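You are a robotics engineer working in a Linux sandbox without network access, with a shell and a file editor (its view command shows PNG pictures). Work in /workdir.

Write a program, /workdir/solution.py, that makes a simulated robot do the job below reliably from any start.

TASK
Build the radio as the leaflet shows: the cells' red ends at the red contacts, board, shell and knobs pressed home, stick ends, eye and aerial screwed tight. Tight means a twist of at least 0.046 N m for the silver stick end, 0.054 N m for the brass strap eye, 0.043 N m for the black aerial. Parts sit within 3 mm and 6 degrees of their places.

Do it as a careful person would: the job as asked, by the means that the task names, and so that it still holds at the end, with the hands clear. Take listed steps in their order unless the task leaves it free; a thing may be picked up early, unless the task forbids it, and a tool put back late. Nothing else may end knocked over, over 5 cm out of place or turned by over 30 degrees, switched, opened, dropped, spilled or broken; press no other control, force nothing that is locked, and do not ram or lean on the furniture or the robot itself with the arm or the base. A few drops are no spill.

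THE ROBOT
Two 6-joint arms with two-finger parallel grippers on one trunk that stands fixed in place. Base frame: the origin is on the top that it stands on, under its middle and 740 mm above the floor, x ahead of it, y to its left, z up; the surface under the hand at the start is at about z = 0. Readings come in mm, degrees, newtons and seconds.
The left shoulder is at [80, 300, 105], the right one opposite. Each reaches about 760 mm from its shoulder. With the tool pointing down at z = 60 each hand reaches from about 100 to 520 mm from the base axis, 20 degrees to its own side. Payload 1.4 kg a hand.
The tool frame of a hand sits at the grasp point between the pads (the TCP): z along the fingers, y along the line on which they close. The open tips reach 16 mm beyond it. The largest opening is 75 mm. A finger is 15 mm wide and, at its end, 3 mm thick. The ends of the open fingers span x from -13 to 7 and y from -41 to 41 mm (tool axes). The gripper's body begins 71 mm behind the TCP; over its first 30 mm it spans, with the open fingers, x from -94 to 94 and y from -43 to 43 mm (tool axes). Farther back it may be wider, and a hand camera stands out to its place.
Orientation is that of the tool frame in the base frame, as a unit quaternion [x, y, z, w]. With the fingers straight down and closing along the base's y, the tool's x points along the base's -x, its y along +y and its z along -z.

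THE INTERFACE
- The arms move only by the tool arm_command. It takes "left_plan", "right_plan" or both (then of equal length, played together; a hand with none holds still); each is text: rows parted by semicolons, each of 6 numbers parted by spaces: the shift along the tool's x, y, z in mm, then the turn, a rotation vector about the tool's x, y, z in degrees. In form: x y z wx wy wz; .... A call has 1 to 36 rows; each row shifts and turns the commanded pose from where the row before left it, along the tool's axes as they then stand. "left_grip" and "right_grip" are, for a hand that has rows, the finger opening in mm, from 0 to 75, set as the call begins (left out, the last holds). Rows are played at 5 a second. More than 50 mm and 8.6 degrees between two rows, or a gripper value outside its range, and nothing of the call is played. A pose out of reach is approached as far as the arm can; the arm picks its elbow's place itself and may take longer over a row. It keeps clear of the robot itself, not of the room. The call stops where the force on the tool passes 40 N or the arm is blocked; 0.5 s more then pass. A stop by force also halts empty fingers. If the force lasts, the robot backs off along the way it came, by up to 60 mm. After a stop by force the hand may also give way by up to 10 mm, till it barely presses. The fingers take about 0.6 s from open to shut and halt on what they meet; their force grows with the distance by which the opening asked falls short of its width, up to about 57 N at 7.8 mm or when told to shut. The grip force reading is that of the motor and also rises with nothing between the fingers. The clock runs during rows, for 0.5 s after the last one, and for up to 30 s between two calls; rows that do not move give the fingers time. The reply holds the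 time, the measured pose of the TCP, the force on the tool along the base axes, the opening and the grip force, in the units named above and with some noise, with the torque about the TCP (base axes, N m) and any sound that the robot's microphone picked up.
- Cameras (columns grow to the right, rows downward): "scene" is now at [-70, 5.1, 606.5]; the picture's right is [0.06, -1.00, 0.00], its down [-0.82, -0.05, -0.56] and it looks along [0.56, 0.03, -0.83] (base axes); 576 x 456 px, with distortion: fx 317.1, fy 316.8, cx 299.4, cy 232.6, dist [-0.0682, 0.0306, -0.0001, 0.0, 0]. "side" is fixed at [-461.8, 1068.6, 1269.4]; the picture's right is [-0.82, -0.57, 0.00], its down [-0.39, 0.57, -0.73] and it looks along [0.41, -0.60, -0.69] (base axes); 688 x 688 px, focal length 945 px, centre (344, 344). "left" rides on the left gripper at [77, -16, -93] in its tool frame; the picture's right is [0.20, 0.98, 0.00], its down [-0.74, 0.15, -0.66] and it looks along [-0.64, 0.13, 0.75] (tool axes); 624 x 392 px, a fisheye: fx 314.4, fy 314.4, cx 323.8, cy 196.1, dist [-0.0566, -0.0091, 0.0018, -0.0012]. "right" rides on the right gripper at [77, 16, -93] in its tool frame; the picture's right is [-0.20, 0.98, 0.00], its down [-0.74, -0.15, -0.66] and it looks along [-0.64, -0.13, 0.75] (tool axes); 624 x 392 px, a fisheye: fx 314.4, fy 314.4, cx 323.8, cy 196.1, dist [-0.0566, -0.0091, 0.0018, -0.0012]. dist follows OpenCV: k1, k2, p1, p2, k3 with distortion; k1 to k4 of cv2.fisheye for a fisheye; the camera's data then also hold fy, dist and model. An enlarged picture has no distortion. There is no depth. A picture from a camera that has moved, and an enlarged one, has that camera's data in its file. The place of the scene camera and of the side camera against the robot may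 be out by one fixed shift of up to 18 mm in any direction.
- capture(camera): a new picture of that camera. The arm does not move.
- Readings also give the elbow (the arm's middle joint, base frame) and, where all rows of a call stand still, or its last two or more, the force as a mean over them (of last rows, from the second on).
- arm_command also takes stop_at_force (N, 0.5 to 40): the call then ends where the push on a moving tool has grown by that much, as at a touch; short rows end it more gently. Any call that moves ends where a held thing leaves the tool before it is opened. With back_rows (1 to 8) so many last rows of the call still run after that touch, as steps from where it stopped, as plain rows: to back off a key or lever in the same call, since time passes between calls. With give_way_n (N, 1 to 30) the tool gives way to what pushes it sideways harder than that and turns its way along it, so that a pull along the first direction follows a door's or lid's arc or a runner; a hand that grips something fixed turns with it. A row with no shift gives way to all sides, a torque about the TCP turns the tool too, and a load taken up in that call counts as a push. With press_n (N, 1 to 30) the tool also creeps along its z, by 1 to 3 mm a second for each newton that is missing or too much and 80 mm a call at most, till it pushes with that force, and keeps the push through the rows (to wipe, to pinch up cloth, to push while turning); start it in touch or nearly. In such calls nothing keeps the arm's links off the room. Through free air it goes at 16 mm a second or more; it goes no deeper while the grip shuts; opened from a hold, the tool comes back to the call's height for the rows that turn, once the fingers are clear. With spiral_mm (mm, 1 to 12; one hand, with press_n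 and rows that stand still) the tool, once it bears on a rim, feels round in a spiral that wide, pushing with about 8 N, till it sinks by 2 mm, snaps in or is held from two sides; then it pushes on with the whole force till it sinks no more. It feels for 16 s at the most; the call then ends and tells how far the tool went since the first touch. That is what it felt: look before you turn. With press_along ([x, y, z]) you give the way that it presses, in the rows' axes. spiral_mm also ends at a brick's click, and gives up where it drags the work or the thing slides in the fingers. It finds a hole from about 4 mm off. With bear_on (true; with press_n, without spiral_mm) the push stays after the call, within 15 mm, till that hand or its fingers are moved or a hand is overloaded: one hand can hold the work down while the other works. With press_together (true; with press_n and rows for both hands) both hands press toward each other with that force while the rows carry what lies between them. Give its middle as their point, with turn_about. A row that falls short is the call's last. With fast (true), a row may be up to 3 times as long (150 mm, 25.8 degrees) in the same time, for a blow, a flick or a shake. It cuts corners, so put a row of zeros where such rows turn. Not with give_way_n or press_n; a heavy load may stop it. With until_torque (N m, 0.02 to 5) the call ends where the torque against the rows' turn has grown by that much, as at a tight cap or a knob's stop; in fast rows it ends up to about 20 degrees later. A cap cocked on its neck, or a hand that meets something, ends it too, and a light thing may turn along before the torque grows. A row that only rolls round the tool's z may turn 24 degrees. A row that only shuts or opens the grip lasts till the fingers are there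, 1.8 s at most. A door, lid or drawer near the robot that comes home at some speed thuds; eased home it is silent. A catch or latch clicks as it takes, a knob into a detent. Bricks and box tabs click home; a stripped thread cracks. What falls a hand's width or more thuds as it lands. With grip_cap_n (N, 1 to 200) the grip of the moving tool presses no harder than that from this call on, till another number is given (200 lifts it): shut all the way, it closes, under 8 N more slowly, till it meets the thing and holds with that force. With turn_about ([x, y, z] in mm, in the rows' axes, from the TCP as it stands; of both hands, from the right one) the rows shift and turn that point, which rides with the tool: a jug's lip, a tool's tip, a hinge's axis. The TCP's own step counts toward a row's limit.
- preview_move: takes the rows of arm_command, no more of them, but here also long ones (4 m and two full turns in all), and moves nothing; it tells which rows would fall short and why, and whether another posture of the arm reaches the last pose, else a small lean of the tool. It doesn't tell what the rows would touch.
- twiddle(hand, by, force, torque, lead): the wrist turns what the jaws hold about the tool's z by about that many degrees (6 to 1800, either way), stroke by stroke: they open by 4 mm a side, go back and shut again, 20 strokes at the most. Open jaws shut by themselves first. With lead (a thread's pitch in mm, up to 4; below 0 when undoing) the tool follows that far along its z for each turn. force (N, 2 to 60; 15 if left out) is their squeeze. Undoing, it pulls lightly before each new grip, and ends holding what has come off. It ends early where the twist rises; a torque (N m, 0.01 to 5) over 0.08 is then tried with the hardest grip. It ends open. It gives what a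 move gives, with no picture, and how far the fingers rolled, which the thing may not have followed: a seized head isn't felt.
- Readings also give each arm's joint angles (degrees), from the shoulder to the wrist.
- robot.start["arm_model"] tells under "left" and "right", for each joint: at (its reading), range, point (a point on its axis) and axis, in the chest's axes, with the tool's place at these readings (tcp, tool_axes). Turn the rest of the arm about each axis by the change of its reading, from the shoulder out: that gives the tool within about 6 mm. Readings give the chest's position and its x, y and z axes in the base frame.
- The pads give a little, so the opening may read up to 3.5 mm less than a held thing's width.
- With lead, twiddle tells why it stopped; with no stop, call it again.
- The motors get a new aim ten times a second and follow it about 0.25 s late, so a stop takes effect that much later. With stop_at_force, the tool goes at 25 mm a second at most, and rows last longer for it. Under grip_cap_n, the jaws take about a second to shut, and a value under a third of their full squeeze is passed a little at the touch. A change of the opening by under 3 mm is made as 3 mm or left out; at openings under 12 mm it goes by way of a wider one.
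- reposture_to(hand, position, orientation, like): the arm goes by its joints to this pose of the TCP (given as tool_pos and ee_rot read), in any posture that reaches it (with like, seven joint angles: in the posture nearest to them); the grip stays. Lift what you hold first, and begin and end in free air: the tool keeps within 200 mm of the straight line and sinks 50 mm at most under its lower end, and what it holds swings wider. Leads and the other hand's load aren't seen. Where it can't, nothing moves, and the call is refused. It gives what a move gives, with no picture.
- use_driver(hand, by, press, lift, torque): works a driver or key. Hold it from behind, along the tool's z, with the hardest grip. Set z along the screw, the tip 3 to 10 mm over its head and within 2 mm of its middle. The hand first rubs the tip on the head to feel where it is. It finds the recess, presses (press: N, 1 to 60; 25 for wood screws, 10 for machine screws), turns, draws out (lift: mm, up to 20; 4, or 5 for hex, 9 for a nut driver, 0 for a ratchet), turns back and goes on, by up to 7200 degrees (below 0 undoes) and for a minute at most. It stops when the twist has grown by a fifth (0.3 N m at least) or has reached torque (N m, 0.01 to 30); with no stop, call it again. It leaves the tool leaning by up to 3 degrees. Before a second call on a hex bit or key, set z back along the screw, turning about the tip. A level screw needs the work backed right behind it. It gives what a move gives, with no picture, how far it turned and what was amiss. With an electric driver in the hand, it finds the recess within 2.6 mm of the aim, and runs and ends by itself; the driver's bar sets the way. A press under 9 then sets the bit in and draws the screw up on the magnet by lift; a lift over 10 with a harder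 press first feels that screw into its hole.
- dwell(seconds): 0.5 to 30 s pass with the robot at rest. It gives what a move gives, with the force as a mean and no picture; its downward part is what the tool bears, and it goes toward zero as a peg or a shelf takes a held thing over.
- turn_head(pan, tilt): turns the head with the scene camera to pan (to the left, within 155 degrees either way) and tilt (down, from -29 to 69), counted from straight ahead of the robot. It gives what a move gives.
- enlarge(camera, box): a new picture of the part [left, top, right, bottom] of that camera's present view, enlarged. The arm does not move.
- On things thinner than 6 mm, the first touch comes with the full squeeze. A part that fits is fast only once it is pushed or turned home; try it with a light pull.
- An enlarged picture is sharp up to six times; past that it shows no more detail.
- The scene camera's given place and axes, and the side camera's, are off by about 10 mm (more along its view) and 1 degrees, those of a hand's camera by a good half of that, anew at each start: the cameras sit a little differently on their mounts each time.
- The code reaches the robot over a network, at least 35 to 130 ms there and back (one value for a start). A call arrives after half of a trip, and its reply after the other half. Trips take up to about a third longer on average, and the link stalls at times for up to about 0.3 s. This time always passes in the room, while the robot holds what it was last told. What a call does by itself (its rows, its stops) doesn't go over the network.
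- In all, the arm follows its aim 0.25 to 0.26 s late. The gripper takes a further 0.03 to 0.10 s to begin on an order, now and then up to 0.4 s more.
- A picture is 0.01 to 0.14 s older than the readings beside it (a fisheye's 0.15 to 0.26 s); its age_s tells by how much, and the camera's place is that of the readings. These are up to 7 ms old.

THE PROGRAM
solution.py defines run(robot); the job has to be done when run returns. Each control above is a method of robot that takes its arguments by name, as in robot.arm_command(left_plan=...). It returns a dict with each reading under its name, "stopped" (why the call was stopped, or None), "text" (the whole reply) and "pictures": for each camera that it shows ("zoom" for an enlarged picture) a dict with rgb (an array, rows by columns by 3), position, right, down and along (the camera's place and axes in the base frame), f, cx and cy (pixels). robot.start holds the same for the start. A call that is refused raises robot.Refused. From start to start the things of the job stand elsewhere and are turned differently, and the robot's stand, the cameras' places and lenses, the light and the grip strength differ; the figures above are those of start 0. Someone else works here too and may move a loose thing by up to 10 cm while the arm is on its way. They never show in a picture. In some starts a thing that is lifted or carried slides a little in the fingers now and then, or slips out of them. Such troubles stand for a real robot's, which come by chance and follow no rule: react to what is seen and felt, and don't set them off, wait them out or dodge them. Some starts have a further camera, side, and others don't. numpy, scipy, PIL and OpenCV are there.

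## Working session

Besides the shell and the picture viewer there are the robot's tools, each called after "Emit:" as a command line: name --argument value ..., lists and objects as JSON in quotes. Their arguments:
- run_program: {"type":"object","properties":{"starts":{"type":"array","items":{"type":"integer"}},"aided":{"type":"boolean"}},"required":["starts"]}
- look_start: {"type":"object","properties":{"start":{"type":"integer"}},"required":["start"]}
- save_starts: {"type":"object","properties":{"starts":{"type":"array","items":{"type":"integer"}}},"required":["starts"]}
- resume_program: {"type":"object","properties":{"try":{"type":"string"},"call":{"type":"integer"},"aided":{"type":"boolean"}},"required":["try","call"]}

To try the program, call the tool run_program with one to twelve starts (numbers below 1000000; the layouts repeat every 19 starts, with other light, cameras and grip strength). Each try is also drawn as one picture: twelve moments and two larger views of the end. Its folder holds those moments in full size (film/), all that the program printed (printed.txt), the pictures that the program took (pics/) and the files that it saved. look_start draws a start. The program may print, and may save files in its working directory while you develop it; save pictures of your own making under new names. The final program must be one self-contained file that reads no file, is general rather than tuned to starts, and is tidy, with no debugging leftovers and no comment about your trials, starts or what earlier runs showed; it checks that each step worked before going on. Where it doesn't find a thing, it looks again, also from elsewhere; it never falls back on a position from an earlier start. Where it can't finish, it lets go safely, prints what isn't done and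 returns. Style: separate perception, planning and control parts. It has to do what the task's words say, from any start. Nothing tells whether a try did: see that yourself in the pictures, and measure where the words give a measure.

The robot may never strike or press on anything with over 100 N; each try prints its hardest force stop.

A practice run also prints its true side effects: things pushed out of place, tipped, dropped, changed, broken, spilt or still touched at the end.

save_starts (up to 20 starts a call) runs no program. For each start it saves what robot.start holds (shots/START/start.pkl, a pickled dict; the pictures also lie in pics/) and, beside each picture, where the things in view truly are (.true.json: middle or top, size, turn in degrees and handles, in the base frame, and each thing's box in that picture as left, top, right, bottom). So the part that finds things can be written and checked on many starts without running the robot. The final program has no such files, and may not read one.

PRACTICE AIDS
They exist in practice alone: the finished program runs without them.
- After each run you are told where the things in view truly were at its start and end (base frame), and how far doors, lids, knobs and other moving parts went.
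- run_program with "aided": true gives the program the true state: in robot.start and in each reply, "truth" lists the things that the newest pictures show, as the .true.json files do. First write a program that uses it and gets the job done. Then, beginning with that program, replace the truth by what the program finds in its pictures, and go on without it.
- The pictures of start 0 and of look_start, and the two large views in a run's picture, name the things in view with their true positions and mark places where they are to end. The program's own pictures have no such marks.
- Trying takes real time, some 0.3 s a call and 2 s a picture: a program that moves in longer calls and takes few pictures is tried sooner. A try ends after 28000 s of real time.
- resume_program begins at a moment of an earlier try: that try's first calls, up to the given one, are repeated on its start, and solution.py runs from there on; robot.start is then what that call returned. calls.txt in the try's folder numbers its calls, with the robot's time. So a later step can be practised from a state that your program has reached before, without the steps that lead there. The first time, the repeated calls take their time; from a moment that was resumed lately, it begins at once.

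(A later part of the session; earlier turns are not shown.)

```bash
cd /workdir; cat src/g_map.py src/h_arms.py src/i_calibration.py
```

```text
# ======================================================================
# Perception: what stands where
# ======================================================================

class HeightMap:
    """The height of whatever stands on the table, in cells of a millimetre."""

    ORIGIN, SIZE = np.array([-150, -700]), (1000, 1550)
    MARGINS = (1, 3, 6, 12, 18, 24)

    def __init__(self, things):
        """things lists (shape, pose) pairs."""
        self.heights = np.zeros(self.SIZE, np.float32)
        solids = [apply(T, corners) for shape, T in things for corners in shape.solids]
        for corners in sorted(solids, key=lambda c: c[:, 2].max()):
            outline = cv2.convexHull(np.round(16 * (corners[:, :2] - self.ORIGIN)[:, ::-1]).astype(np.int32))
            cv2.fillConvexPoly(self.heights, outline, float(corners[:, 2].max()), shift=4)

    @staticmethod
    def _disc(radius):
        return cv2.getStructuringElement(cv2.MORPH_ELLIPSE, (2 * radius + 1,) * 2)

    def _widened(self):
        layers = [self.heights]
        for growth in np.diff(np.r_[0, self.MARGINS]):
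            layers.append(cv2.dilate(layers[-1], self._disc(growth)))
        return np.array(layers[1:])

    def _narrowed(self):
        return cv2.erode(self.heights, self._disc(2))

    def _cells(self, points):
        return tuple(np.clip((points[..., k] - self.ORIGIN[k] + 0.5).astype(int), 0, self.SIZE[k] - 1) for k in (0, 1))

    def height(self, points, level):
        """The greatest height within the margin of this level around each point."""
        return self._widened[(np.minimum(level, len(self.MARGINS) - 1), *self._cells(points))]

    def floor(self, points):
        """The height of what is wide enough to carry a part at these points."""
        return self._narrowed[self._cells(points)]


@dataclass(eq=False)
class Part:
    kind: Kind
    T: np.ndarray = None  # None while it is in a hand or its place is unknown
    seat: int = None      # which of its kind's seats it has been put on
    sure: bool = True     # false while it is open which end of it has the hole


class Bench:
    """The table with the arms, the radio, the leaflet and the parts."""

    def __init__(self, arms, radio):
        self.arms, self.radio = arms, radio
        self.leaflet = (ANY_LEAFLET, np.eye(4))
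        self.parts = [Part(kind) for kind in LEAFLET_ORDER for _ in kind.seats]

    def seat_pose(self, kind, seat):
        return self.radio @ kind.seats[seat]

    def placed(self, without=None):
        return [part for part in self.parts if part.T is not None and part is not without]

    def heights(self, without=None):
        fixed = [(MAT, self.radio), (BACK, self.radio), (WALLS, self.radio), (STAND, np.eye(4)),
                 (self.leaflet[0], self.radio @ self.leaflet[1])]
        return HeightMap(fixed + [(part.kind.shape, part.T) for part in self.placed(without)])

    def hiders(self, picture, point, radius, without=None):
        """What may stand between a picture's camera and a ball around this point."""
        def in_the_way(centre, size):
            sight = point - picture.eye
            along = np.clip((centre - picture.eye) @ sight / (sight @ sight), 0, 1)
            return norm(picture.eye + along * sight - centre) < size + radius
        things = [(part.kind.shape, part.T, 1.0) for part in self.placed(without)
                  if in_the_way(apply(part.T, part.kind.middle), part.kind.radius)]
        if without is not BACK and in_the_way(self.radio[:3, 3], 120):
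            things.append((BACK, self.radio, 1.0))
        return things + picture.hiders


# ======================================================================
# Arms: kinematics
#
# Joint angles q are turn, shoulder, elbow, wrist pitch, wrist yaw and
# roll. All functions here take whole arrays of postures or poses.
# ======================================================================

JOINT_RANGE = np.array([[-148, -88, 2, -88, 2, -118], [173, 118, 175, 88, 178, 118]], float)


def turns_about(axis, angles):
    """Rotation matrices about axis 0, 1 or 2."""
    a, b = (axis + 1) % 3, (axis + 2) % 3
    R = np.zeros(np.shape(angles) + (3, 3))
    R[..., axis, axis] = 1
    R[..., a, a] = R[..., b, b] = np.cos(np.radians(angles))
    R[..., b, a] = np.sin(np.radians(angles))
    R[..., a, b] = -R[..., b, a]
    return R


def poses(positions, R):
    T = np.zeros(positions.shape[:-1] + (4, 4))
    T[..., :3, :3], T[..., :3, 3], T[..., 3, 3] = R, positions, 1
    return T


def joint_margin(q):
    """Degrees left to the nearest end of a joint's range; far below zero if out of reach."""
    return np.nan_to_num(np.minimum(q - JOINT_RANGE[0], JOINT_RANGE[1] - q).min(axis=-1), nan=-99)


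class Arm:
    """An arm's links, with as much of its errors as is known."""

    SHOULDER, TCP = np.array([20.0, 0, 105]), np.array([-44.0, 0, -166.3])
    UPPER, FOREARM, BEND, WRIST = 264.0, 252.24, 13.76, 74.0
    MASSES = (1.3, 1.0, 0.5, 0.4, 0.7)  # kg, of the links after the shoulder

    def __init__(self, side, errors=np.zeros((4, 6))):
        self.side = side
        self.sign = 1 if side == 'right' else -1
        self.set_errors(errors)

    def set_errors(self, errors):
        """Rows: the joints' offsets, their sag per N m, the step of the camera's mount and that of the base."""
        self.offsets, self.softness, self.mount_step, base_step = errors
        self.base, self.base_axes = np.array([60, -300 * self.sign, 0]) + base_step[:3], turn(base_step[3:])

    def chain(self, q):
        """The places of shoulder, elbow and the two wrist joints, the axes of all joints, and the tool's pose."""
        q = np.moveaxis(q + self.offsets, -1, 0)
        turned = self.base_axes @ turns_about(2, self.sign * q[0])
        shoulder = self.base + turned @ self.SHOULDER
        elbow = shoulder + self.UPPER * (turned @ turns_about(1, q[1]))[..., 2]
        wrist = elbow + self.FOREARM * (turned @ turns_about(1, q[1] + q[2] - self.BEND))[..., 2]
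        pitched = turned @ turns_about(1, q[1] + q[2] + q[3] - 180)
        palm = wrist - self.WRIST * pitched[..., 2]
        yawed = pitched @ turns_about(0, self.sign * (90 - q[4]))
        rolled = yawed @ turns_about(2, -self.sign * q[5])
        axes = [self.sign * turned[..., 2]] + 3 * [turned[..., 1]] + [-self.sign * pitched[..., 0], -self.sign * yawed[..., 2]]
        return [shoulder, elbow, wrist, palm], axes, poses(palm + rolled @ self.TCP, rolled @ DOWN)

    def forward(self, q):
        return self.chain(q)[2]

    def backward(self, T):
        """The joint angles, elbow up, for these poses of the tool; NaN where the arm is too short."""
        R = self.base_axes.T @ T[..., :3, :3] @ DOWN
        palm = (T[..., :3, 3] - self.base) @ self.base_axes - R @ self.TCP
        swing = np.degrees(np.arctan2(palm[..., 1], palm[..., 0]))
        M = turns_about(2, -swing) @ R
        pitch = np.arctan2(M[..., 0, 2], M[..., 2, 2])
        out = np.hypot(palm[..., 0], palm[..., 1]) + self.WRIST * np.sin(pitch) - self.SHOULDER[0]
        up = palm[..., 2] + self.WRIST * np.cos(pitch) - self.SHOULDER[2]
        cosine = (out ** 2 + up ** 2 - self.UPPER ** 2 - self.FOREARM ** 2) / (2 * self.UPPER * self.FOREARM)
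        bend = np.arccos(np.where(np.abs(cosine) <= 1, cosine, np.nan))
        lift = np.arctan2(out, up) - np.arctan2(self.FOREARM * np.sin(bend), self.UPPER + self.FOREARM * np.cos(bend))
        lift, bend = np.degrees(lift), np.degrees(bend) + self.BEND
        yaw = 90 + self.sign * np.degrees(np.arcsin(np.clip(M[..., 1, 2], -1, 1)))
        roll = -self.sign * np.degrees(np.arctan2(M[..., 1, 0], M[..., 1, 1]))
        pitch = np.degrees(pitch) + 180 - lift - bend
        return np.stack([self.sign * swing, lift, bend, pitch, yaw, roll], axis=-1) - self.offsets

    def sag(self, q):
        """How far each joint gives under the arm's own weight."""
        (shoulder, elbow, wrist, palm), axes, T = self.chain(q)
        centres = [(shoulder + elbow) / 2, (elbow + wrist) / 2, wrist, palm, (T @ [-40, 0, -100, 1])[..., :3]]
        torques = [0 * palm[..., 0]]
        for k, joint in enumerate([shoulder, elbow, wrist, palm, palm]):
            lever = sum(mass * (centre - joint) for mass, centre in zip(self.MASSES[k:], centres[k:]))
            torques.append((axes[k + 1] * np.cross(lever, -9.81e-3 * Z)).sum(axis=-1))
        return self.softness * np.stack(torques, axis=-1)


# ======================================================================
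# Arms: correcting the readings by sight
# ======================================================================

def carried(T):
    """The matrix that turns a small step of a frame into the step of pose T, which rides on that frame."""
    back = T[:3, :3].T
    return np.block([[back, np.radians(back @ np.cross(np.eye(3), T[:3, 3]).T)], [np.zeros((3, 3)), back]])


class Calibration:
    """The errors of both arms and the place of the radio, estimated together from the hands' cameras."""

    USUAL_ERRORS = [(0, 0.2, 0, 0, 0, 0), (0, 0.04, 0.06, 0.34, 1.05, 0.2), (0, 0, 0, 0, 0, 0), (0, 0, -0.8, 0, -0.8, 0)]
    ERROR_SPREADS = [(0.7, 0.5, 0.7, 1.6, 1.8, 1.8), (0.01, 0.03, 0.06, 0.1, 0.25, 0.3), (6, 6, 6, 0.7, 0.7, 0.7),
                     (6, 4, 1.2, 0.3, 0.35, 0.01)]
    USUAL = np.r_[np.ravel(2 * USUAL_ERRORS), 0, 0, 0]
    SPREADS = np.r_[np.ravel(2 * ERROR_SPREADS), 25, 25, 2]
    UNEXPLAINED = np.diag(np.repeat((0.3, 0.07), 3) ** 2)

    def __init__(self, stated_mounts):
        """stated_mounts gives for each arm the pose of its camera in the tool's frame, as the robot tells it."""
        self.stated_mounts, self.arms = stated_mounts, list(stated_mounts)
        self.rough_radio = np.eye(4)
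        self.covariance = np.diag(self.SPREADS ** 2)
        self.views = []
        self._adopt(self.USUAL)

    def _places(self, arm):
        return 24 * self.arms.index(arm) + np.arange(24).reshape(4, 6)

    def _adopt(self, values):
        self.values = values
        for arm in self.arms:
            arm.set_errors(values[self._places(arm)])

    def mount(self, arm):
        return stepped(self.stated_mounts[arm], arm.mount_step)

    @property
    def radio(self):
        x, y, yaw = self.values[-3:]
        return self.rough_radio @ pose((x, y, 0), rot_z(yaw))

    def _expected(self, arm, read):
        """The camera's pose against the radio at these joint readings, or against the tool if there are none."""
        if read is None:
            return self.mount(arm)
        return inverse(self.radio) @ arm.forward(read + arm.sag(read)) @ self.mount(arm)

    def slopes(self, arm, read):
        """How the expected pose of the camera steps with each of the estimated values."""
        values, centre = self.values, self._expected(arm, read)
        slopes = np.zeros(centre.shape[:-2] + (6, len(values)))
        for k in [*self._places(arm).ravel(), -3, -2, -1]:
            self._adopt(values + 0.01 * np.eye(len(values))[k])
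            D = np.linalg.solve(centre, self._expected(arm, read))
            slopes[..., k] = np.concatenate([D[..., :3, 3], np.degrees(D[..., [2, 0, 1], [1, 2, 0]])], axis=-1) / 0.01
        self._adopt(values)
        return slopes

    def add_view(self, arm, read, camera, fit):
        """Takes in a fit of the radio, or of the fingers if read is None, made with the camera at this pose."""
        seen = inverse(fit.T) @ camera
        covariance = np.linalg.inv(fit.information + 1e-3 * np.eye(6))
        if read is None:
            covariance += np.diag([0.6, 0.2, 0.8, 0.2, 0.2, 0.3]) ** 2
        covariance = carried(seen) @ covariance @ carried(seen).T + self.UNEXPLAINED * (read is not None)
        self.views.append((arm, read, seen, np.linalg.inv(covariance)))
        slopes = [self.slopes(*view[:2]) for view in self.views]
        for _ in range(3):
            information, gradient = np.diag(self.SPREADS ** -2), (self.USUAL - self.values) / self.SPREADS ** 2
            for (arm, read, seen, weight), slope in zip(self.views, slopes):
                miss = step_between(self._expected(arm, read), seen)
                weight = weight / max(1, miss @ weight @ miss / 30) ** 0.5
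                information += slope.T @ weight @ slope
                gradient += slope.T @ weight @ miss
            self.covariance = np.linalg.inv(information)
            self._adopt(self.values + self.covariance @ gradient)

    def doubt(self, slopes):
        """How much a view with these slopes would tell."""
        spread = slopes @ self.covariance @ slopes.swapaxes(-1, -2) + self.UNEXPLAINED
        return np.linalg.slogdet(spread)[1] - np.linalg.slogdet(self.UNEXPLAINED)[1]
```

```bash
cd /workdir; cat src/k_plan.py
```

```text
# ======================================================================
# Planning: room for the hand
# ======================================================================

TIP = 16.0  # how far the fingertips reach past the TCP
# The finger, from its tip back: z, x of its slanted edge, thickness, level of the margin that it needs.
FINGER = [(16, -6, 3, 0), (12, -9, 3.7, 0), (7, -13, 4.5, 0), (1, -18, 5.5, 1), (-9, -27, 7.2, 1), (-19, -35, 11, 2),
          (-30, -45, 15, 2), (-41, -61, 19.5, 2), (-52, -78, 25, 2), (-62, -94, 30, 3)]
# For ever wider margins: the room wanted under the fingertips and under the rest, and the cost of lacking it.
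CROWDING = [(1.2, 3.0, np.inf), (1.7, 5.0, 4.0), (2.2, 8.0, 2.0), (2.2, 11.0, 0.7)]
LEAST_JOINT_MARGIN = 3.5


@functools.lru_cache(maxsize=256)
def hand_points(arm, narrowest, widest):
    """Points on the hand, in the tool's frame, while it opens from one width to another, and their margin levels."""
    rows = []
    for z, back, thickness, level in FINGER:
        pitch = 4 + 4 * level + 4 * (level > 1)
        outer = widest / 2 + thickness
        for x in np.linspace(back, 7, int(np.ceil((7 - back) / pitch)) + 1):
            for y in np.linspace(narrowest / 2 + 1, outer, int(np.ceil((outer - narrowest / 2 - 1) / pitch)) + 1):
                rows += [(x, y, z, level), (x, -y, z, level)]
    rows += [(x, y, z, 3) for x in np.linspace(-94, 10, 6) for y in (-43, -15, 15, 43) for z in (-71, -105)]
    rows += [(x, arm.sign * y, z, 3) for x, z in [(35, -100), (62, -90), (78, -80), (94, -95)] for y in (3, 29)]
    rows += [(-44 + x, y, -145, 4) for x, y, _ in 35 * circle(6)]
    rows = np.array(rows)
    return rows[:, :3], rows[:, 3].astype(int)


def crowding(heights, tools, points, levels):
    """For each pose of the tool, a cost for how near its points come to other things; infinite if they touch."""
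    world = points @ tools[:, :3, :3].swapaxes(1, 2) + tools[:, None, :3, 3]
    cost = np.zeros(len(tools))
    suspects = np.arange(len(tools))
    for wider, (under_tips, under_rest, price) in reversed(list(enumerate(CROWDING))):
        room = world[suspects, :, 2] - heights.height(world[suspects], levels + wider)
        suspects = suspects[(room < np.where(levels == 0, under_tips, under_rest)).any(axis=1)]
        cost[suspects] += price
    return cost


def distance_to_line(points, a, b):
    along = np.clip(((points - a) * (b - a)).sum(axis=-1) / ((b - a) ** 2).sum(axis=-1), 0, 1)
    return norm(points - a - along[..., None] * (b - a))


def room_to_itself(arm, q):
    """Roughly how far the hand and wrist stay from the robot's own base, upper arm and mast."""
    (shoulder, elbow, wrist, palm), _, T = arm.chain(q)
    balls = [((T @ np.r_[centre, 1])[..., :3], radius) for centre, radius in
             [((0, 0, 0), 12), ((-42, 0, -63), 64), ((80, 18 * arm.sign, -95), 14)]] + [(palm, 40), (wrist, 56)]
    body = [(arm.base, arm.base + 90 * Z, 72), (shoulder, elbow, 40), (0 * Z, 28 * Z, 68), (90 * Z, 600 * Z - 80 * X, 22)]
    return np.min([distance_to_line(centre, a, b) - radius - girth for centre, radius in balls for a, b, girth in body], axis=0)


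def strain(arm, q):
    """A cost for postures near the ends of the joints' ranges or near the robot itself; infinite if past them."""
    cost = np.full(len(q), np.inf)
    margin = joint_margin(q)
    fine = margin > LEAST_JOINT_MARGIN
    room = room_to_itself(arm, q[fine])
    cost[fine] = ((np.maximum(12 - margin[fine], 0) / 6) ** 2 + (np.maximum(45 - q[fine, 2], 0) / 12) ** 2
                  + np.where(room > 0, np.maximum(25 - room, 0) / 4, np.inf))
    return cost


def links_touch(arm, q, heights):
    """For each posture: does the elbow, forearm or wrist come too near to anything?"""
    (_, elbow, wrist, palm), _, _ = arm.chain(q)
    centres = np.stack([elbow, (elbow + wrist) / 2, wrist, palm], axis=1)
    points = centres[:, :, None] + 43 * circle(8) - 35 * Z
    return (points[..., 2] < heights.height(points, 4)).any(axis=(1, 2))


# ======================================================================
# Planning: grasps, and the legs by which a part gets to its seat
# ======================================================================

HOVER = 45.0       # the hand looks at a part from so far back
LIFT = 22.0        # a held part is lifted and lowered straight over this height
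TAKE_GAP = 5.0     # room between each finger and the part before they close
RELEASE_GAP = 2.5  # the same after they have let go
LEAN = 10.0        # a steeply held part is set down leaning by so much, and settles
LEG_COST = 14.0


@dataclass(eq=False)
class Grasp:
    T: np.ndarray  # the tool's pose in the part's frame
    width: float
    slant: float   # the angle between the fingers and the part's own down
    cost: float


@dataclass
class Leg:
    """One carry of a part, from where it lies to a place on the table or to its seat."""
    arm: Arm
    grasp: Grasp
    take: np.ndarray  # the tool's poses at both ends
    put: np.ndarray
    last: bool
    cost: float


@functools.lru_cache(maxsize=None)
def grasps_of(kind):
    upright = [(0, 1), (0, 0.6), (15, 0.7), (30, 0.4)]
    steep = [(slant, share) for slant in (45, 52, 135, 142) for share in (0, 0.4)]
    lying = [(90, 1), (90, 0.6), (72, 0.6), (108, 0.6)]
    ways = lying + steep + [(58, 0.3), (122, 0.3)] if kind is CELL else upright
    if kind is not CELL and len(kind.rests) > 1:
        ways = ways + steep + lying + [(180, 0.6)]
    grasps = []
    for hold, (slant, share) in itertools.product(kind.holds, ways):
        across = X if hold.closing is None else np.array(hold.closing)
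        for side, way in itertools.product((1, -1) if kind.spins == 1 else (1,), (1, -1) if slant % 180 else (1,)):
            along = turn(way * slant * across) @ -Z
            R = np.c_[np.cross(side * across, along), side * across, along]
            T = pose(hold.centre + (share * hold.depth - TIP) * along, R)
            grasps.append(Grasp(T, hold.width, slant, 2.5 * (1 - share) + hold.width / 50))
    return grasps


def twins(kind, T):
    """The poses that are the same as T to the fingers."""
    if kind.spins or abs(T[2, 2]) > 0.8:
        count = kind.spins or 24
        return [T @ pose(R=rot_z(360 * k / count)) for k in range(count)]
    level = T @ pose(R=rot_z(90 + heading(T[2, :3])))
    return [level, level @ pose(R=rot_z(180))]


def leaned(tools, grasps, kind):
    """The tool's poses for setting down, turned toward upright where they are steep."""
    tools = tools.copy()
    if kind is not AERIAL:
        for k in np.flatnonzero(tools[:, 2, 2] > -np.cos(np.radians(40))):
            tools[k] = tools[k] @ leaning_step(kind, grasps[k], np.sign(tools[k, 2, 0]))
            tools[k, 2, 3] += np.sin(np.radians(LEAN)) * grasps[k].width / 2
    return tools


@functools.lru_cache(maxsize=None)
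def leaning_step(kind, grasp, way):
    middle = pose(apply(inverse(grasp.T), kind.middle))
    return middle @ pose(R=rot_y(-way * LEAN)) @ inverse(middle)


class Access:
    """What it costs each arm to take or put a part at each of some places with each grasp."""

    def __init__(self, arms, kind, places, heights, purpose, barred):
        grasps = np.array(grasps_of(kind))
        alike = [twins(kind, T) for T in places]
        owners = np.repeat(np.arange(len(places)), [len(group) for group in alike])
        tools = np.concatenate(alike)[:, None] @ np.array([grasp.T for grasp in grasps])
        steepest = {'take': 50, 'put': 60, 'seat': 21 if kind.fastening == 'set' else 17 if kind is AERIAL else 5}[purpose]
        twin, grasp = np.nonzero((tools[..., 2, 2] < -np.cos(np.radians(steepest))) & (np.abs(tools[..., 2, 1]) < 0.33))
        tools = leaned(tools[twin, grasp], grasps[grasp], kind) if purpose == 'put' else tools[twin, grasp]
        self.costs = np.full((len(places), len(arms), len(grasps)), np.inf)
        self.tools = np.zeros(self.costs.shape + (4, 4))
        for a, arm in enumerate(arms):
            costs = self._costs(kind, arm, tools, grasps[grasp], heights, purpose, barred)
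            order = np.argsort(-costs)
            self.costs[owners[twin[order]], a, grasp[order]] = costs[order]
            self.tools[owners[twin[order]], a, grasp[order]] = tools[order]

    @staticmethod
    def _costs(kind, arm, tools, grasps, heights, purpose, barred):
        q = arm.backward(tools)
        tilt = np.degrees(np.arccos(np.clip(-tools[:, 2, 2], -1, 1)))
        costs = strain(arm, q) + (tilt / (6 if purpose == 'seat' else 25)) ** 2 + 8 * np.abs(tools[:, 2, 1])
        costs += (q[:, 5] / 100) ** 2 * (4 if purpose == 'seat' and kind.fastening == 'screw' else 0.5)
        hovers = poses(tools[:, :3, 3] - HOVER * tools[:, :3, 2], tools[:, :3, :3])
        lifted = poses(tools[:, :3, 3] + (LIFT + kind.entry * (purpose == 'seat')) * Z, tools[:, :3, :3])
        costs += 0.5 * strain(arm, arm.backward(hovers)) + 0.5 * strain(arm, arm.backward(lifted))
        for other, T in barred:
            if other is arm:
                alike = np.einsum('nij,ij->n', tools[:, :3, :3], T[:3, :3]) > 1 + 2 * np.cos(np.radians(12))
                costs[alike & (norm(tools[:, :3, 3] - T[:3, 3]) < 12)] = np.inf
        costs[np.isnan(costs)] = np.inf
        for ends in (tools, hovers):
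            fine = np.flatnonzero(costs < np.inf)
            costs[fine[links_touch(arm, arm.backward(ends[fine]), heights)]] = np.inf
        widths = np.array([grasp.width for grasp in grasps])
        raised = poses(tools[:, :3, 3] + kind.spare * Z * (purpose == 'seat'), tools[:, :3, :3])
        for width in set(widths):
            chosen = np.flatnonzero((widths == width) & (costs < np.inf))
            points = hand_points(arm, width, width + 2 * (TAKE_GAP if purpose == 'take' else RELEASE_GAP))
            costs[chosen] += crowding(heights, raised[chosen], *points)
            chosen = chosen[costs[chosen] < np.inf]
            costs[chosen] += 0.5 * crowding(heights, hovers[chosen], *points)
        return costs


def free_spots(kind, bench, heights, count=26):
    """Level, empty spots on the mat and the table before it, spread over where the hands work best."""
    spots = np.array([(x, y, 0) for x in range(130, 480, 10) for y in range(-340, 480, 10)], float)
    spots[:, 2] = heights.floor(spots)
    flat = norm((kind.corners - kind.middle)[:, :2]).max() if kind in (AERIAL, FRONT) else kind.radius
    around = spots[:, None] + np.vstack([r * circle(int(r / 2) + 6) for r in np.linspace(0, flat + 4, int(flat / 8) + 2)])
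    level = (heights.floor(around) > spots[:, 2:] - 0.5).all(axis=1) & (spots[:, 2] < MAT_TOP + 0.5)
    spots = spots[level & (heights.height(around, 3) < spots[:, 2:] + 0.5).all(axis=1)]
    openness = (heights.height(spots[:, None] + np.vstack([r * circle(12) for r in (30, 60, 90)]), 4) < 15).mean(axis=1)
    reach = np.sort([np.abs(norm(spots - arm.base) - 310) for arm in bench.arms], axis=0)
    merit = 3 * openness - reach[0] / 100 - np.minimum(reach[1], 200) / 150 + (spots[:, 2] > 0)
    chosen = []
    while len(chosen) < count and np.isfinite(merit).any():
        chosen.append(spots[merit.argmax()])
        merit[norm(spots - chosen[-1]) < 42] = -np.inf
    return chosen


def resting_places(kind, T, spots):
    """Poses in which the part, now at pose T, could be set down on these spots."""
    natural = kind.rests[0]
    rests = [natural] if abs(T[2, :3] @ natural if kind is CELL else max(T[2, 2], 0)) > 0.8 or kind is CELL else kind.rests
    places = []
    for up in [up for up in rests if up[2] > -0.5 and (kind.spins or not up[1])]:
        period = 360 if up[2] < 0.5 else 360 / kind.spins if kind.spins else 20
        for yaw in np.arange(0, period, 20):
            R = rot_z(yaw) @ turn_onto(up, Z)
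            low = ((kind.corners - kind.middle) @ R[2]).min()
            places += [pose(spot - low * Z - R @ kind.middle, R) for spot in spots]
    return places


def plan_leg(part, seat, bench, barred, near=None):
    """The first leg of the cheapest way to the seat, or None.

    barred lists (arm, tool pose) pairs to stay away from; near is such a pair for a hand that is already there.
    """
    arms, kind, heights = bench.arms, part.kind, bench.heights(without=part)
    source = Access(arms, kind, [part.T], heights, 'take', barred)
    goal = Access(arms, kind, [seat], heights, 'seat', barred)
    grasp_costs = np.array([grasp.cost for grasp in grasps_of(kind)])
    first = source.costs[0] + grasp_costs
    if not part.sure:
        first += 6 * (np.abs(source.tools[0, ..., :3, 2] @ part.T[:3, 2]) < 0.5)
    if near:
        turned = 3 - np.einsum('gij,ij->g', source.tools[0, arms.index(near[0]), :, :3, :3], near[1][:3, :3])
        first[arms.index(near[0])] -= 2.5 * (turned < 0.06) + 1

    def leg(a, g, put, last, cost):
        return Leg(arms[a], grasps_of(kind)[g], source.tools[0, a, g], put, last, cost) if cost < np.inf else None

    totals = first + goal.costs[0]
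    a, g = np.unravel_index(totals.argmin(), totals.shape)
    best = leg(a, g, goal.tools[0, a, g], True, totals[a, g])
    if totals[a, g] < LEG_COST + 2 + first.min() + goal.costs.min() or first.min() == np.inf:
        return best
    places = resting_places(kind, part.T, free_spots(kind, bench, heights))
    if not places:
        return best
    takes = Access(arms, kind, places, heights, 'take', barred).costs + grasp_costs
    puts = Access(arms, kind, places, heights, 'put', barred)
    onward = goal.costs[0]
    for _ in range(3):
        from_place = LEG_COST + (takes + onward).min(axis=(1, 2))
        by_place = puts.costs + from_place[:, None, None]
        onward = np.minimum(goal.costs[0], by_place.min(axis=0))
    totals = first + by_place
    place, a, g = np.unravel_index(totals.argmin(), totals.shape)
    if best is None or totals[place, a, g] < best.cost:
        return leg(a, g, puts.tools[place, a, g], False, totals[place, a, g])
    return best


# ======================================================================
# Planning: paths
# ======================================================================

def between(a, b, pitch=3.0):
    """Postures from a to b, evenly in the joints."""
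    return np.linspace(a, b, int(np.abs(b - a).max() / pitch) + 2)


def straight(A, B, pitch=8.0):
    """Poses of the tool on the straight way from A to B."""
    step = step_between(A, B)
    count = int(max(norm(step[:3]) / pitch, norm(step[3:]) / 4)) + 1
    return np.array([stepped(A, step * k / count) for k in range(count + 1)])


def rising(arm, T, height):
    """Postures that take the tool straight up from T, tilting outward only as far as the arm's reach asks."""
    postures, tilts = [arm.backward(T)], np.arange(0, 70, 1.5)
    pitch_axis = rot_z(arm.sign * postures[0][0]) @ Y
    turns = np.array([turn(-tilt * pitch_axis) for tilt in tilts]) @ T[:3, :3]
    least = min(LEAST_JOINT_MARGIN, joint_margin(postures[0]) - 0.5)
    for z in np.arange(T[2, 3] + 10, height + 10, 10):
        q = arm.backward(poses(np.tile([*T[:2, 3], z], (len(turns), 1)), turns))
        fine = np.flatnonzero((joint_margin(q) >= least) & (q[:, 2] > min(30, postures[0][2])))
        if not len(fine):
            break
        postures.append(q[fine[0]])
        turns = turns[fine[0]:]
    return np.array(postures)


def plan_route(arm, start, goal, heights, opening, load=None):
    """Stretches of postures from one pose of the tool to another, no higher than is needed; None if there is no way.

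    load holds points of a held part, in the tool's frame.
    """
    points, levels = hand_points(arm, round(opening), round(opening))
    if load is not None:
        points, levels = np.vstack([points, load]), np.r_[levels, np.ones(len(load), int)]
    at_ends = crowding(heights, np.array([start, goal]), points, levels).max()

    def cost_of(up, across, down):
        everything = np.vstack([up, across, down])
        room = room_to_itself(arm, everything)
        if links_touch(arm, everything, heights).any() or room.min() < min(5, room[0] - 1, room[-1] - 1):
            return np.inf
        tools = arm.forward(across)
        away = np.minimum(norm(tools[:, :3, 3] - start[:3, 3]), norm(tools[:, :3, 3] - goal[:3, 3]))
        tools[:, 2, 3] -= np.clip(away / 3 - 2, 0, 8)
        far = crowding(heights, tools[away > 30], points, np.maximum(levels, 2)).max(initial=0)
        near = crowding(heights, tools[(away > 4) & (away <= 30)], points, levels).max(initial=0)
        return max(far, near - min(at_ends, 7))

    best = (np.inf, None)
    for via, height in itertools.product([None, (0, 95, 65, 90), (15, 70, 45, 90)], (0, 70, 90, 110, 130, 155, 185, 220)):
        up, down = rising(arm, start, height), rising(arm, goal, height)[::-1]
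        halfway = (up[-1] + down[0]) / 2
        stops = [up[-1], np.r_[halfway[0], via, halfway[5]], down[0]] if via else [up[-1], down[0]]
        across = np.vstack([between(a, b, 1.5) for a, b in zip(stops, stops[1:])])
        cost = cost_of(up, across, down) + bool(via)
        if cost < best[0]:
            best = (cost, [stretch for stretch in (up, across, down) if len(stretch) > 1])
        if best[0] <= bool(via):
            break
    return best[1]


def circling(arm, T, axis, heights, opening):
    """The postures, two degrees apart, through which the tool can turn clockwise about an upright axis.

    Returns them with the index of the one at pose T.
    """
    spins = np.arange(-240, 241, 2)
    tools = pose(axis) @ poses(np.zeros((len(spins), 3)), turns_about(2, -spins)) @ pose(-axis) @ T
    q, here = arm.backward(tools), len(spins) // 2
    fine = strain(arm, q) < np.inf
    fine[fine] = ~links_touch(arm, q[fine], heights)
    fine[fine] = crowding(heights, tools[fine] + 1.5 * UPWARD, *hand_points(arm, opening, opening)) < np.inf
    fine[here] = True
    blocked = np.r_[-1, np.flatnonzero(~fine), len(spins)]
    first, end = blocked[blocked < here].max() + 1, blocked[blocked > here].min()
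    return q[first:end], here - first


def calibration_postures(arm, calibration, heights, count=300):
    """Clear postures of many kinds from which the hand's camera sees the whole back shell."""
    draws = np.random.default_rng(0).uniform([-30, -40, 45, 0, 45, -112], [110, 50, 140, 82, 135, 112], (60000, 6))
    tools = arm.forward(draws)
    sight = np.linalg.solve(tools, np.r_[calibration.radio[:3, 3], 1][:, None])[:, :3, 0] - calibration.mount(arm)[:3, 3]
    seen = ((unit(sight) @ unit([-0.3, -0.1 * arm.sign, 1]) > np.cos(np.radians(14))) & (norm(sight) > 210)
            & ((tools[:, :3, :3] @ unit(sight)[..., None])[:, 2, 0] < -0.5) & (norm(sight) < 430) & (tools[:, 2, 3] > 135))
    q = draws[seen]
    q = q[(strain(arm, q) < 2) & ~links_touch(arm, q, heights)]
    points, levels = hand_points(arm, 75, 75)
    return q[crowding(heights, arm.forward(q) - 105 * UPWARD, points, levels + 3) < np.inf][:count]
```

```bash
cd /workdir; cat src/m_rig.py src/n_skills.py src/o_job.py
```

```text
# ======================================================================
# Control: moves and pictures
# ======================================================================

FRICTION_PLAY = np.array([0.6, 0.8, 1.0, 1.0, 0.6, 1.0])  # a joint has to be turned so far to be sure to follow


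class Setback(Exception):
    """A step went otherwise than planned."""


def plan_text(rows):
    return '; '.join(' '.join(f'{value:.3f}' for value in row) for row in rows)


def rows_along(start, path, pace, easing):
    """Rows from the start through a dense path of poses, each at most pace mm long, and ever shorter if easing."""
    rows, last = [], start
    for T, following in zip(path, [*path[1:], None]):
        step = None if following is None else step_between(last, following)
        longest = min(pace, 1 + 0.4 * norm(path[-1][:3, 3] - last[:3, 3])) if easing else pace
        if step is None or norm(step[:3]) > longest or norm(step[3:]) > 8.3:
            for U in straight(last, T, 45)[1:] if norm(step_between(last, T)[3:]) > 8.5 else [T]:
                rows.append(step_between(last, U))
                last = U
    return rows


def zoom_box(lens, camera, point, radius):
    """The part of a camera's plain picture that holds a ball around a point."""
    centre = apply(inverse(camera), point)
    pixel, half = lens.pixels(centre)[0], radius * lens.focal[0] / norm(centre)
    pixel = np.clip(pixel, half / 2, lens.size - half / 2)
    return [int(v) for v in np.r_[np.maximum(pixel - half, 0), np.minimum(pixel + half, lens.size)]]


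class Rig:
    """The robot, with its latest readings and what is known of its errors."""

    def __init__(self, robot):
        self.robot, self.readings = robot, robot.start
        self.heard = ''  # the sounds since this was last cleared
        pictures = robot.start['pictures']
        self.hands = {arm: Hand(self, arm, Lens(pictures[arm.side])) for arm in (Arm('left'), Arm('right'))}
        self.calibration = Calibration({arm: inverse(hand.read_pose) @ camera_pose(pictures[arm.side])
                                        for arm, hand in self.hands.items()})
        self.scene_lens, self.scene_camera = Lens(pictures['scene']), camera_pose(pictures['scene'])

    def call(self, control, **arguments):
        try:
            reply = getattr(self.robot, control)(**arguments)
        except self.robot.Refused as refusal:
            raise Setback(f'{control} was refused: {refusal}') from refusal
        if 'left_tool_pos' in reply:
            self.readings = reply
        self.heard += ' '.join(line for line in reply['text'].splitlines() if 'heard' in line)
        return reply

    def scene_picture(self, point, radius):
        box = zoom_box(self.scene_lens, self.scene_camera, point, radius)
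        return Picture(self.call('enlarge', camera='scene', box=box)['pictures']['zoom'], self.scene_camera)


class Hand:
    """One arm with its gripper and camera. All poses given to it are true ones, not readings."""

    def __init__(self, rig, arm, lens):
        self.rig, self.arm, self.lens = rig, arm, lens
        self.ideal = Arm(arm.side)  # the arm as the robot's readings have it
        self.parked = False

    def reading(self, name):
        return self.rig.readings[f'{self.arm.side}_{name}']

    @property
    def read_pose(self):
        return pose(self.reading('tool_pos'), Rotation.from_quat(self.reading('ee_rot')).as_matrix())

    @property
    def joints(self):
        read = self.ideal.backward(self.read_pose)
        return read + self.arm.sag(read)

    @property
    def T(self):
        return self.arm.forward(self.joints)

    @property
    def width(self):
        return self.reading('width')

    def picture(self, point, radius):
        """An enlarged picture of a ball around a point; it also notes the joint readings and the tool's pose."""
        calibration = self.rig.calibration
        box = zoom_box(self.lens, self.T @ calibration.mount(self.arm), point, radius)
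        data = self.rig.call('enlarge', camera=self.arm.side, box=box)['pictures']['zoom']
        read = self.ideal.backward(camera_pose(data) @ inverse(calibration.stated_mounts[self.arm]))
        tool = self.arm.forward(read + self.arm.sag(read))
        picture = Picture(data, tool @ calibration.mount(self.arm), [(finger_shape(round(2 * self.width) / 2), tool, -0.4)])
        picture.read, picture.tool = read, tool
        return picture

    def commands(self, postures):
        """The poses to ask for, so that the arm comes to these postures."""
        return self.ideal.forward(postures - self.arm.sag(postures))

    def rows(self, stretches, pace, easing=False):
        """Rows along stretches of postures, with a halt after each."""
        rows, last = [], self.read_pose
        for postures in stretches:
            if not np.isfinite(postures).all():
                raise Setback('a pose is out of reach')
            path = self.commands(postures)
            rows += rows_along(last, path, pace, easing) + [np.zeros(6)]
            last = path[-1]
        return rows

    def play(self, rows, opening=None, **options):
        self.parked = False
        if opening is not None:
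            options[f'{self.arm.side}_grip'] = float(np.clip(opening, 0, 75))
        for first in range(0, len(rows), 36):
            reply = self.rig.call('arm_command', **{f'{self.arm.side}_plan': plan_text(rows[first:first + 36])}, **options)
            if reply['stopped'] or 'out of reach' in reply['text']:
                break
        return reply

    def follow(self, stretches, opening=None, pace=42.0):
        """A move through free air."""
        reply = self.play(self.rows(stretches, pace) + [np.zeros(6)], opening)
        miss = step_between(self.T, self.arm.forward(stretches[-1][-1]))
        if reply['stopped'] or norm(miss[:3]) > 15 or norm(miss[3:]) > 6:
            raise Setback(f'the {self.arm.side} arm stopped short: {reply["stopped"] or "out of reach"}')

    def line_to(self, T):
        return [self.arm.backward(straight(self.T, T, 0.5))]

    def go_straight(self, T, opening=None, pace=15.0):
        self.follow(self.line_to(T), opening, pace)

    def ease_to(self, T, opening=None):
        """Goes straight to T, slowly over the last millimetres, where the joints' friction then lags evenly."""
        self.play(self.rows(self.line_to(T), 12, easing=True), opening)

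    def approach(self, T, back, free=False):
        """Backs off and comes slowly to T, which makes up for the miss of a like approach before.

        If the tool is free to swerve, every joint is moved, so that its friction and play end up as before.
        """
        goal = self.arm.backward(T)
        away = self.arm.backward(shifted(T, 4 * back)) - goal
        if not np.isfinite(away).all():
            raise Setback('a pose is out of reach')
        away = np.where(away > -0.05, 1, -1) * np.maximum(np.abs(away), FRICTION_PLAY * free)
        path = [self.read_pose, *self.commands(np.linspace(goal + away, goal, 5))]
        rows = [step_between(A, B) for A, B in zip(path, path[1:])]
        self.play([rows[0], np.zeros(6), *rows[1:], np.zeros(6)])

    def settle_at(self, T, tolerance, back):
        """Comes to rest at T, within a tolerance across and along the way back."""
        for _ in range(4):
            miss = self.T[:3, 3] - T[:3, 3]
            if norm(np.cross(miss, back)) < tolerance[0] and abs(miss @ back) < tolerance[1]:
                return
            self.approach(T, back)

    def feel_to(self, T, force):
        """Goes straight toward T until the tool is pushed back with this force. True if it met something."""
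        return bool(self.play(self.rows(self.line_to(T), 2.5), stop_at_force=force)['stopped'])

    def press(self, force, seconds, **options):
        """Pushes straight down, from a touch or nearly."""
        return self.play([np.zeros(6)] * round(5 * seconds), press_n=force,
                         press_along=[float(v) for v in -self.T[2, :3]], **options)

    def ease_off(self):
        """Takes back a push, so that the hand stays where it is when the fingers open."""
        self.press(1.5, 1.2)

    def grip(self, opening, **options):
        return self.play([np.zeros(6)], opening, **options)

    def falls_short(self, stretches):
        """Would the robot refuse part of this way, to keep clear of itself?"""
        path = np.vstack(stretches)
        path = self.commands(path[np.linspace(0, len(path) - 1, 24).astype(int)])
        rows = [step_between(A, B) for A, B in zip([self.read_pose, *path], path)]
        return 'fall short' in self.rig.call('preview_move', **{f'{self.arm.side}_plan': plan_text(rows)})['text']


# ======================================================================
# Control: skills
# ======================================================================

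GRIP_FORCE = 45.0
SCREW_GRIP = 20.0
SEEN = 0.33  # the least score at which a part counts as seen


@dataclass
class Load:
    """A part in a hand."""
    part: Part
    hand: Hand
    T: np.ndarray  # its pose in the tool's frame
    width: float   # the opening that the fingers read on it


class Builder:
    def __init__(self, robot):
        self.rig = Rig(robot)
        self.bench = None
        self.load = None
        self.barred = []

    # ---- getting about

    def park(self, hand):
        """Folds the arm back, out of the way of the other and of the scene camera."""
        if hand.parked:
            return
        swing = 0 if hand.arm.side == 'right' else -20
        ready, folded = np.array([swing, -5, 95, 62, 90, 0.0]), np.array([swing, -35, 95, 45, 90, 100.0])
        stretches = [between(hand.joints, ready)]
        if self.bench:
            stretches = self.route(hand, hand.arm.forward(ready), hand.width)
        hand.follow(stretches[:-1] + [np.vstack([stretches[-1], between(ready, folded)])])
        hand.parked = True

    def call_out(self, arm):
        """The hand of this arm, with the other one parked."""
        for other in self.rig.hands:
            if other is not arm:
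                self.park(self.rig.hands[other])
        return self.rig.hands[arm]

    def route(self, hand, goal, opening):
        load = None
        if self.load:
            shape = self.load.part.kind.shape
            load = apply(self.load.T, np.vstack([shape.edges[::len(shape.edges) // 80 + 1, :3], shape.corners()[::4]]))
        stretches = plan_route(hand.arm, hand.T, goal, self.bench.heights(), opening, load)
        if stretches is None:
            raise Setback('there is no clear way')
        return stretches

    def travel(self, hand, goal, opening=None):
        hand.follow(self.route(hand, goal, hand.width if opening is None else opening), opening)

    # ---- getting to know the arms

    def find_bench(self):
        rig = self.rig
        guess = pose((290, 115, MAT_TOP), rot_z(-90))
        picture = rig.scene_picture(guess[:3, 3], 330)
        fit = find_radio(picture, guess, 200, range(-24, 25, 6), 1.5)
        picture = rig.scene_picture(fit.T[:3, 3], 150)
        fit = find_radio(picture, fit.T, 15, (-2, 0, 2), 1.5)
        if fit.support < 0.5:
            raise Setback('the back shell is not in sight')
        self.scene_from_radio = inverse(fit.T) @ rig.scene_camera
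        rig.calibration.rough_radio = pose(np.r_[fit.T[:2, 3], MAT_TOP], rot_z(heading(fit.T[:, 0])))
        self.bench = Bench(list(rig.hands), rig.calibration.radio)

    def calibrate(self, arm, views=7):
        hand, calibration, heights = self.call_out(arm), self.rig.calibration, self.bench.heights()
        postures = calibration_postures(arm, calibration, heights)
        slopes = calibration.slopes(arm, postures)
        hand.follow([between(hand.joints, np.array([10, -5, 95, 62, 90, 0.0]))])
        self.sight_fingers(hand)
        good = 0
        for _ in range(3 * views):
            worth = calibration.doubt(slopes) - np.abs(postures - hand.joints).max(axis=1) / 150
            k = worth.argmax()
            stretches = plan_route(arm, hand.T, arm.forward(postures[k]), heights, 75)
            postures, slopes = np.delete(postures, k, 0), np.delete(slopes, k, 0)
            if stretches is None:
                continue
            hand.follow(stretches)
            picture = hand.picture(calibration.radio[:3, 3], 135 if good else 170)
            fit = find_radio(picture, calibration.radio, 45 if good < 3 else 15, (-5, -2.5, 0, 2.5, 5), 3 if good < 3 else 1)
            if fit.support > 0.55:
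                calibration.add_view(arm, picture.read, picture.T, fit)
                good += 1
            if good == views:
                self.bench.radio = calibration.radio
                return
        raise Setback(f'the {arm.side} hand cannot make out the back shell')

    def sight_fingers(self, hand):
        calibration, pictures, openings = self.rig.calibration, [], []
        for opening in (24, 75):
            hand.grip(opening)
            hand.play([np.zeros(6)])
            picture = hand.picture(apply(hand.T, (-5, 0, -10)), 30 + opening / 2)
            picture.T = calibration.stated_mounts[hand.arm]
            pictures.append(picture)
            openings.append(round(2 * hand.width) / 2)
        for fit in find_fingers(pictures, openings):
            if fit.support > 0.5:
                calibration.add_view(hand.arm, None, pictures[0].T, fit)

    # ---- taking a part

    def look_at(self, hand, part, reach=12.0):
        kind, centre = part.kind, apply(part.T, part.kind.middle)
        picture = hand.picture(centre, kind.radius + reach + 8)
        hiders = self.bench.hiders(picture, centre, kind.radius, without=part)
        ground = self.bench.heights(without=part)
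        sighting = fit_resting(picture, kind, part.T, ground, hiders)
        if sighting.score < 0.65 or not part.sure:
            sighting = best_of(kind, [sighting, locate(picture, kind, centre, reach, ground, hiders)])
        if sighting.score < SEEN:
            part.T = None
            raise Setback(f'the {kind.name} is not where it was')
        part.T, part.sure = sighting.T, True

    def line_up(self, part, seat):
        """Brings a hand over the part, looking and planning until both agree. Returns the leg to make."""
        near = None
        for _ in range(8):
            leg = plan_leg(part, self.bench.seat_pose(part.kind, seat), self.bench, self.barred, near)
            if leg is None:
                raise Setback(f'no hand can get the {part.kind.name} to its seat')
            hand, hover = self.call_out(leg.arm), stepped(leg.take, np.r_[0, 0, -HOVER, 0, 0, 0])
            miss = step_between(hand.T, hover)
            if near and norm(miss[:3]) < 7 and norm(miss[3:]) < 9:
                return leg
            self.travel(hand, hover, min(75, leg.grasp.width + 24))
            self.look_at(hand, part)
            near = leg.arm, leg.take
        raise Setback(f'the hand does not come to rest over the {part.kind.name}')

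    def take(self, part, leg):
        hand, width = self.rig.hands[leg.arm], leg.grasp.width
        back = -leg.take[:3, 2]
        hand.ease_to(shifted(leg.take, 24 * back), width + 2 * TAKE_GAP)
        hand.ease_to(shifted(leg.take, 4 * back))
        hand.ease_to(leg.take)
        hand.settle_at(leg.take, (1.3, 1.0), back)
        planned, actual = inverse(leg.take) @ part.T, inverse(hand.T) @ part.T
        hand.grip(0, grip_cap_n=GRIP_FORCE)
        if not width - 4.5 < hand.width < width + 1.5:
            hand.grip(width + 2 * TAKE_GAP)
            hand.go_straight(stepped(hand.T, np.r_[0, 0, -HOVER, 0, 0, 0]))
            raise Setback(f'the fingers did not close on the {part.kind.name}')
        self.load = Load(part, hand, shifted(planned, (actual - planned)[:3, 3] * (1, 0, 1)), hand.width)
        part.T = None
        self.look_at_load(tolerances=(5, 5, 0.4))
        hand.go_straight(shifted(hand.T, LIFT * Z))

    def look_at_load(self, radius=0.0, tolerances=(0.4, 0.4, 2)):
        """Measures how the part lies in the fingers. Returns the picture."""
        load, kind = self.load, self.load.part.kind
        if load.hand.width < load.width - 3:
            self.load = None
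            raise Setback(f'the {kind.name} has slipped out')
        picture = load.hand.picture(apply(load.hand.T @ load.T, kind.middle), max(kind.radius + 8, radius))
        sighting = fit_held(picture, kind, picture.tool @ load.T, tolerances)
        if sighting.score > SEEN:
            load.T = inverse(picture.tool) @ sighting.T
        return picture

    def tool_for(self, T, like):
        """The tool's pose that brings the load to pose T, turned as near as can be like the other pose."""
        return nearest_twin(self.load.part.kind.spins, T, like @ self.load.T) @ inverse(self.load.T)

    def let_go(self, width):
        hand, part = self.load.hand, self.load.part
        part.T = hand.T @ self.load.T
        hand.grip(width + 2 * RELEASE_GAP)
        self.load = None

    # ---- putting it down

    def set_down(self, leg):
        hand, part = self.load.hand, self.load.part
        self.travel(hand, shifted(leg.put, LIFT * Z))
        self.look_at_load()
        points = underside(part.kind.shape, leg.put @ self.load.T)
        drop = (points[:, 2] - self.bench.heights().floor(points)).min()
        hand.ease_to(shifted(leg.put, (4 - drop) * Z))
        hand.ease_to(shifted(leg.put, -drop * Z))
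        self.let_go(leg.grasp.width)
        hand.go_straight(stepped(hand.T, np.r_[0, 0, -HOVER, 0, 0, 0]), leg.grasp.width + 2 * TAKE_GAP)
        part.T = come_to_rest(part.kind, part.T, self.bench.heights(without=part))

    def sight_radio(self, picture, point):
        """The radio's pose as this picture shows it around a point."""
        bench, hiders = self.bench, list(picture.hiders)
        if self.load:
            hiders.append((self.load.part.kind.shape, picture.tool @ self.load.T, -0.3))
        shape = Shape(1.5).add(BACK)
        for part in bench.placed():
            if part.seat is not None:
                shape.add(part.kind.shape, inverse(bench.radio) @ part.T)
        anchor = pose(apply(inverse(bench.radio), point))
        T = bench.radio @ anchor
        fit = fit_shape([picture], Shape(1.2).add(shape, inverse(anchor)), T, belief(T, (1.5, 1.5, 0.7), 0.25, 0.4),
                        [hiders], (3, 1.5, 0.8))
        return fit.T @ inverse(anchor) if fit.support > 0.4 and fit.length > 60 else bench.radio

    def sight_home(self, seat, like):
        """Looks at the load and the radio. Returns the tool's pose at which the load would be home."""
        kind = self.load.part.kind
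        radio = self.sight_radio(self.look_at_load(55), self.bench.seat_pose(kind, seat)[:3, 3])
        return self.tool_for(radio @ kind.seats[seat], like)

    def aim(self, seat, home, nudge):
        """Brings the load, by sight, to just over its guides. Returns the tool's pose at which it would be home."""
        hand, kind = self.load.hand, self.load.part.kind
        home = self.sight_home(seat, home)
        hand.ease_to(shifted(home, nudge + (kind.entry + 5) * Z))
        for _ in range(5):
            hand.approach(shifted(home, nudge + (kind.entry + 2.5) * Z), Z, free=True)
            home = self.sight_home(seat, home)
            miss = step_between(shifted(home, nudge) @ self.load.T, hand.T @ self.load.T)
            if norm(((home @ self.load.T)[:3, :3] @ miss[:3])[:2]) < 0.5 and norm(miss[3:]) < 0.9:
                break
        return home

    def enter(self, home):
        """Lowers the load into its guides as far as it slides by itself, feeling for them if it is caught."""
        hand, kind = self.load.hand, self.load.part.kind
        goal = shifted(hand.T, (home[2, 3] - hand.T[2, 3] + kind.stop - 2) * Z)
        hand.feel_to(goal, 6)
        if hand.T[2, 3] - home[2, 3] > (kind.entry + kind.stop) / 2:
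            hand.press(9, 0.4, spiral_mm=6)
            hand.ease_off()

    def press_home(self, hand):
        """Pushes ever harder until a snap is heard. True if it was."""
        for force in (10, 16, 23, 30, 30):
            if 'snap' not in self.rig.heard:
                hand.press(force, 1.2)
        hand.ease_off()
        return 'snap' in self.rig.heard

    def check(self, hand, part):
        kind = part.kind
        picture = hand.picture(apply(part.T, kind.middle), max(kind.radius + 8, 50))
        hiders = self.bench.hiders(picture, apply(part.T, kind.middle), kind.radius, without=part)
        seat, part.seat = part.seat, None
        radio = self.sight_radio(picture, part.T[:3, 3])
        part.seat = seat
        T = radio @ inverse(self.bench.radio) @ part.T
        fit = fit_shape([picture], kind.shape, T, belief(T, (0.3, 0.3, 4), 1.5, 1), [hiders], (5, 2.5, 1))
        return step_between(T, fit.T), fit.support


# ======================================================================
# The job
# ======================================================================

def build_in(builder, kind, seat):
    part = [p for p in builder.bench.parts if p.kind is kind and p.seat is None][0]
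    for _ in range(5):
        leg = builder.line_up(part, seat)
        builder.take(part, leg)
        if leg.last:
            return builder.insert(leg, seat)
        builder.set_down(leg)


def run(robot):
    builder = Builder(robot)
    for hand in builder.rig.hands.values():
        builder.park(hand)
    builder.find_bench()
    for arm in builder.rig.hands:
        builder.calibrate(arm)
    builder.survey()
    for kind in LEAFLET_ORDER:
        for seat in range(len(kind.seats)):
            build_in(builder, kind, seat)
```

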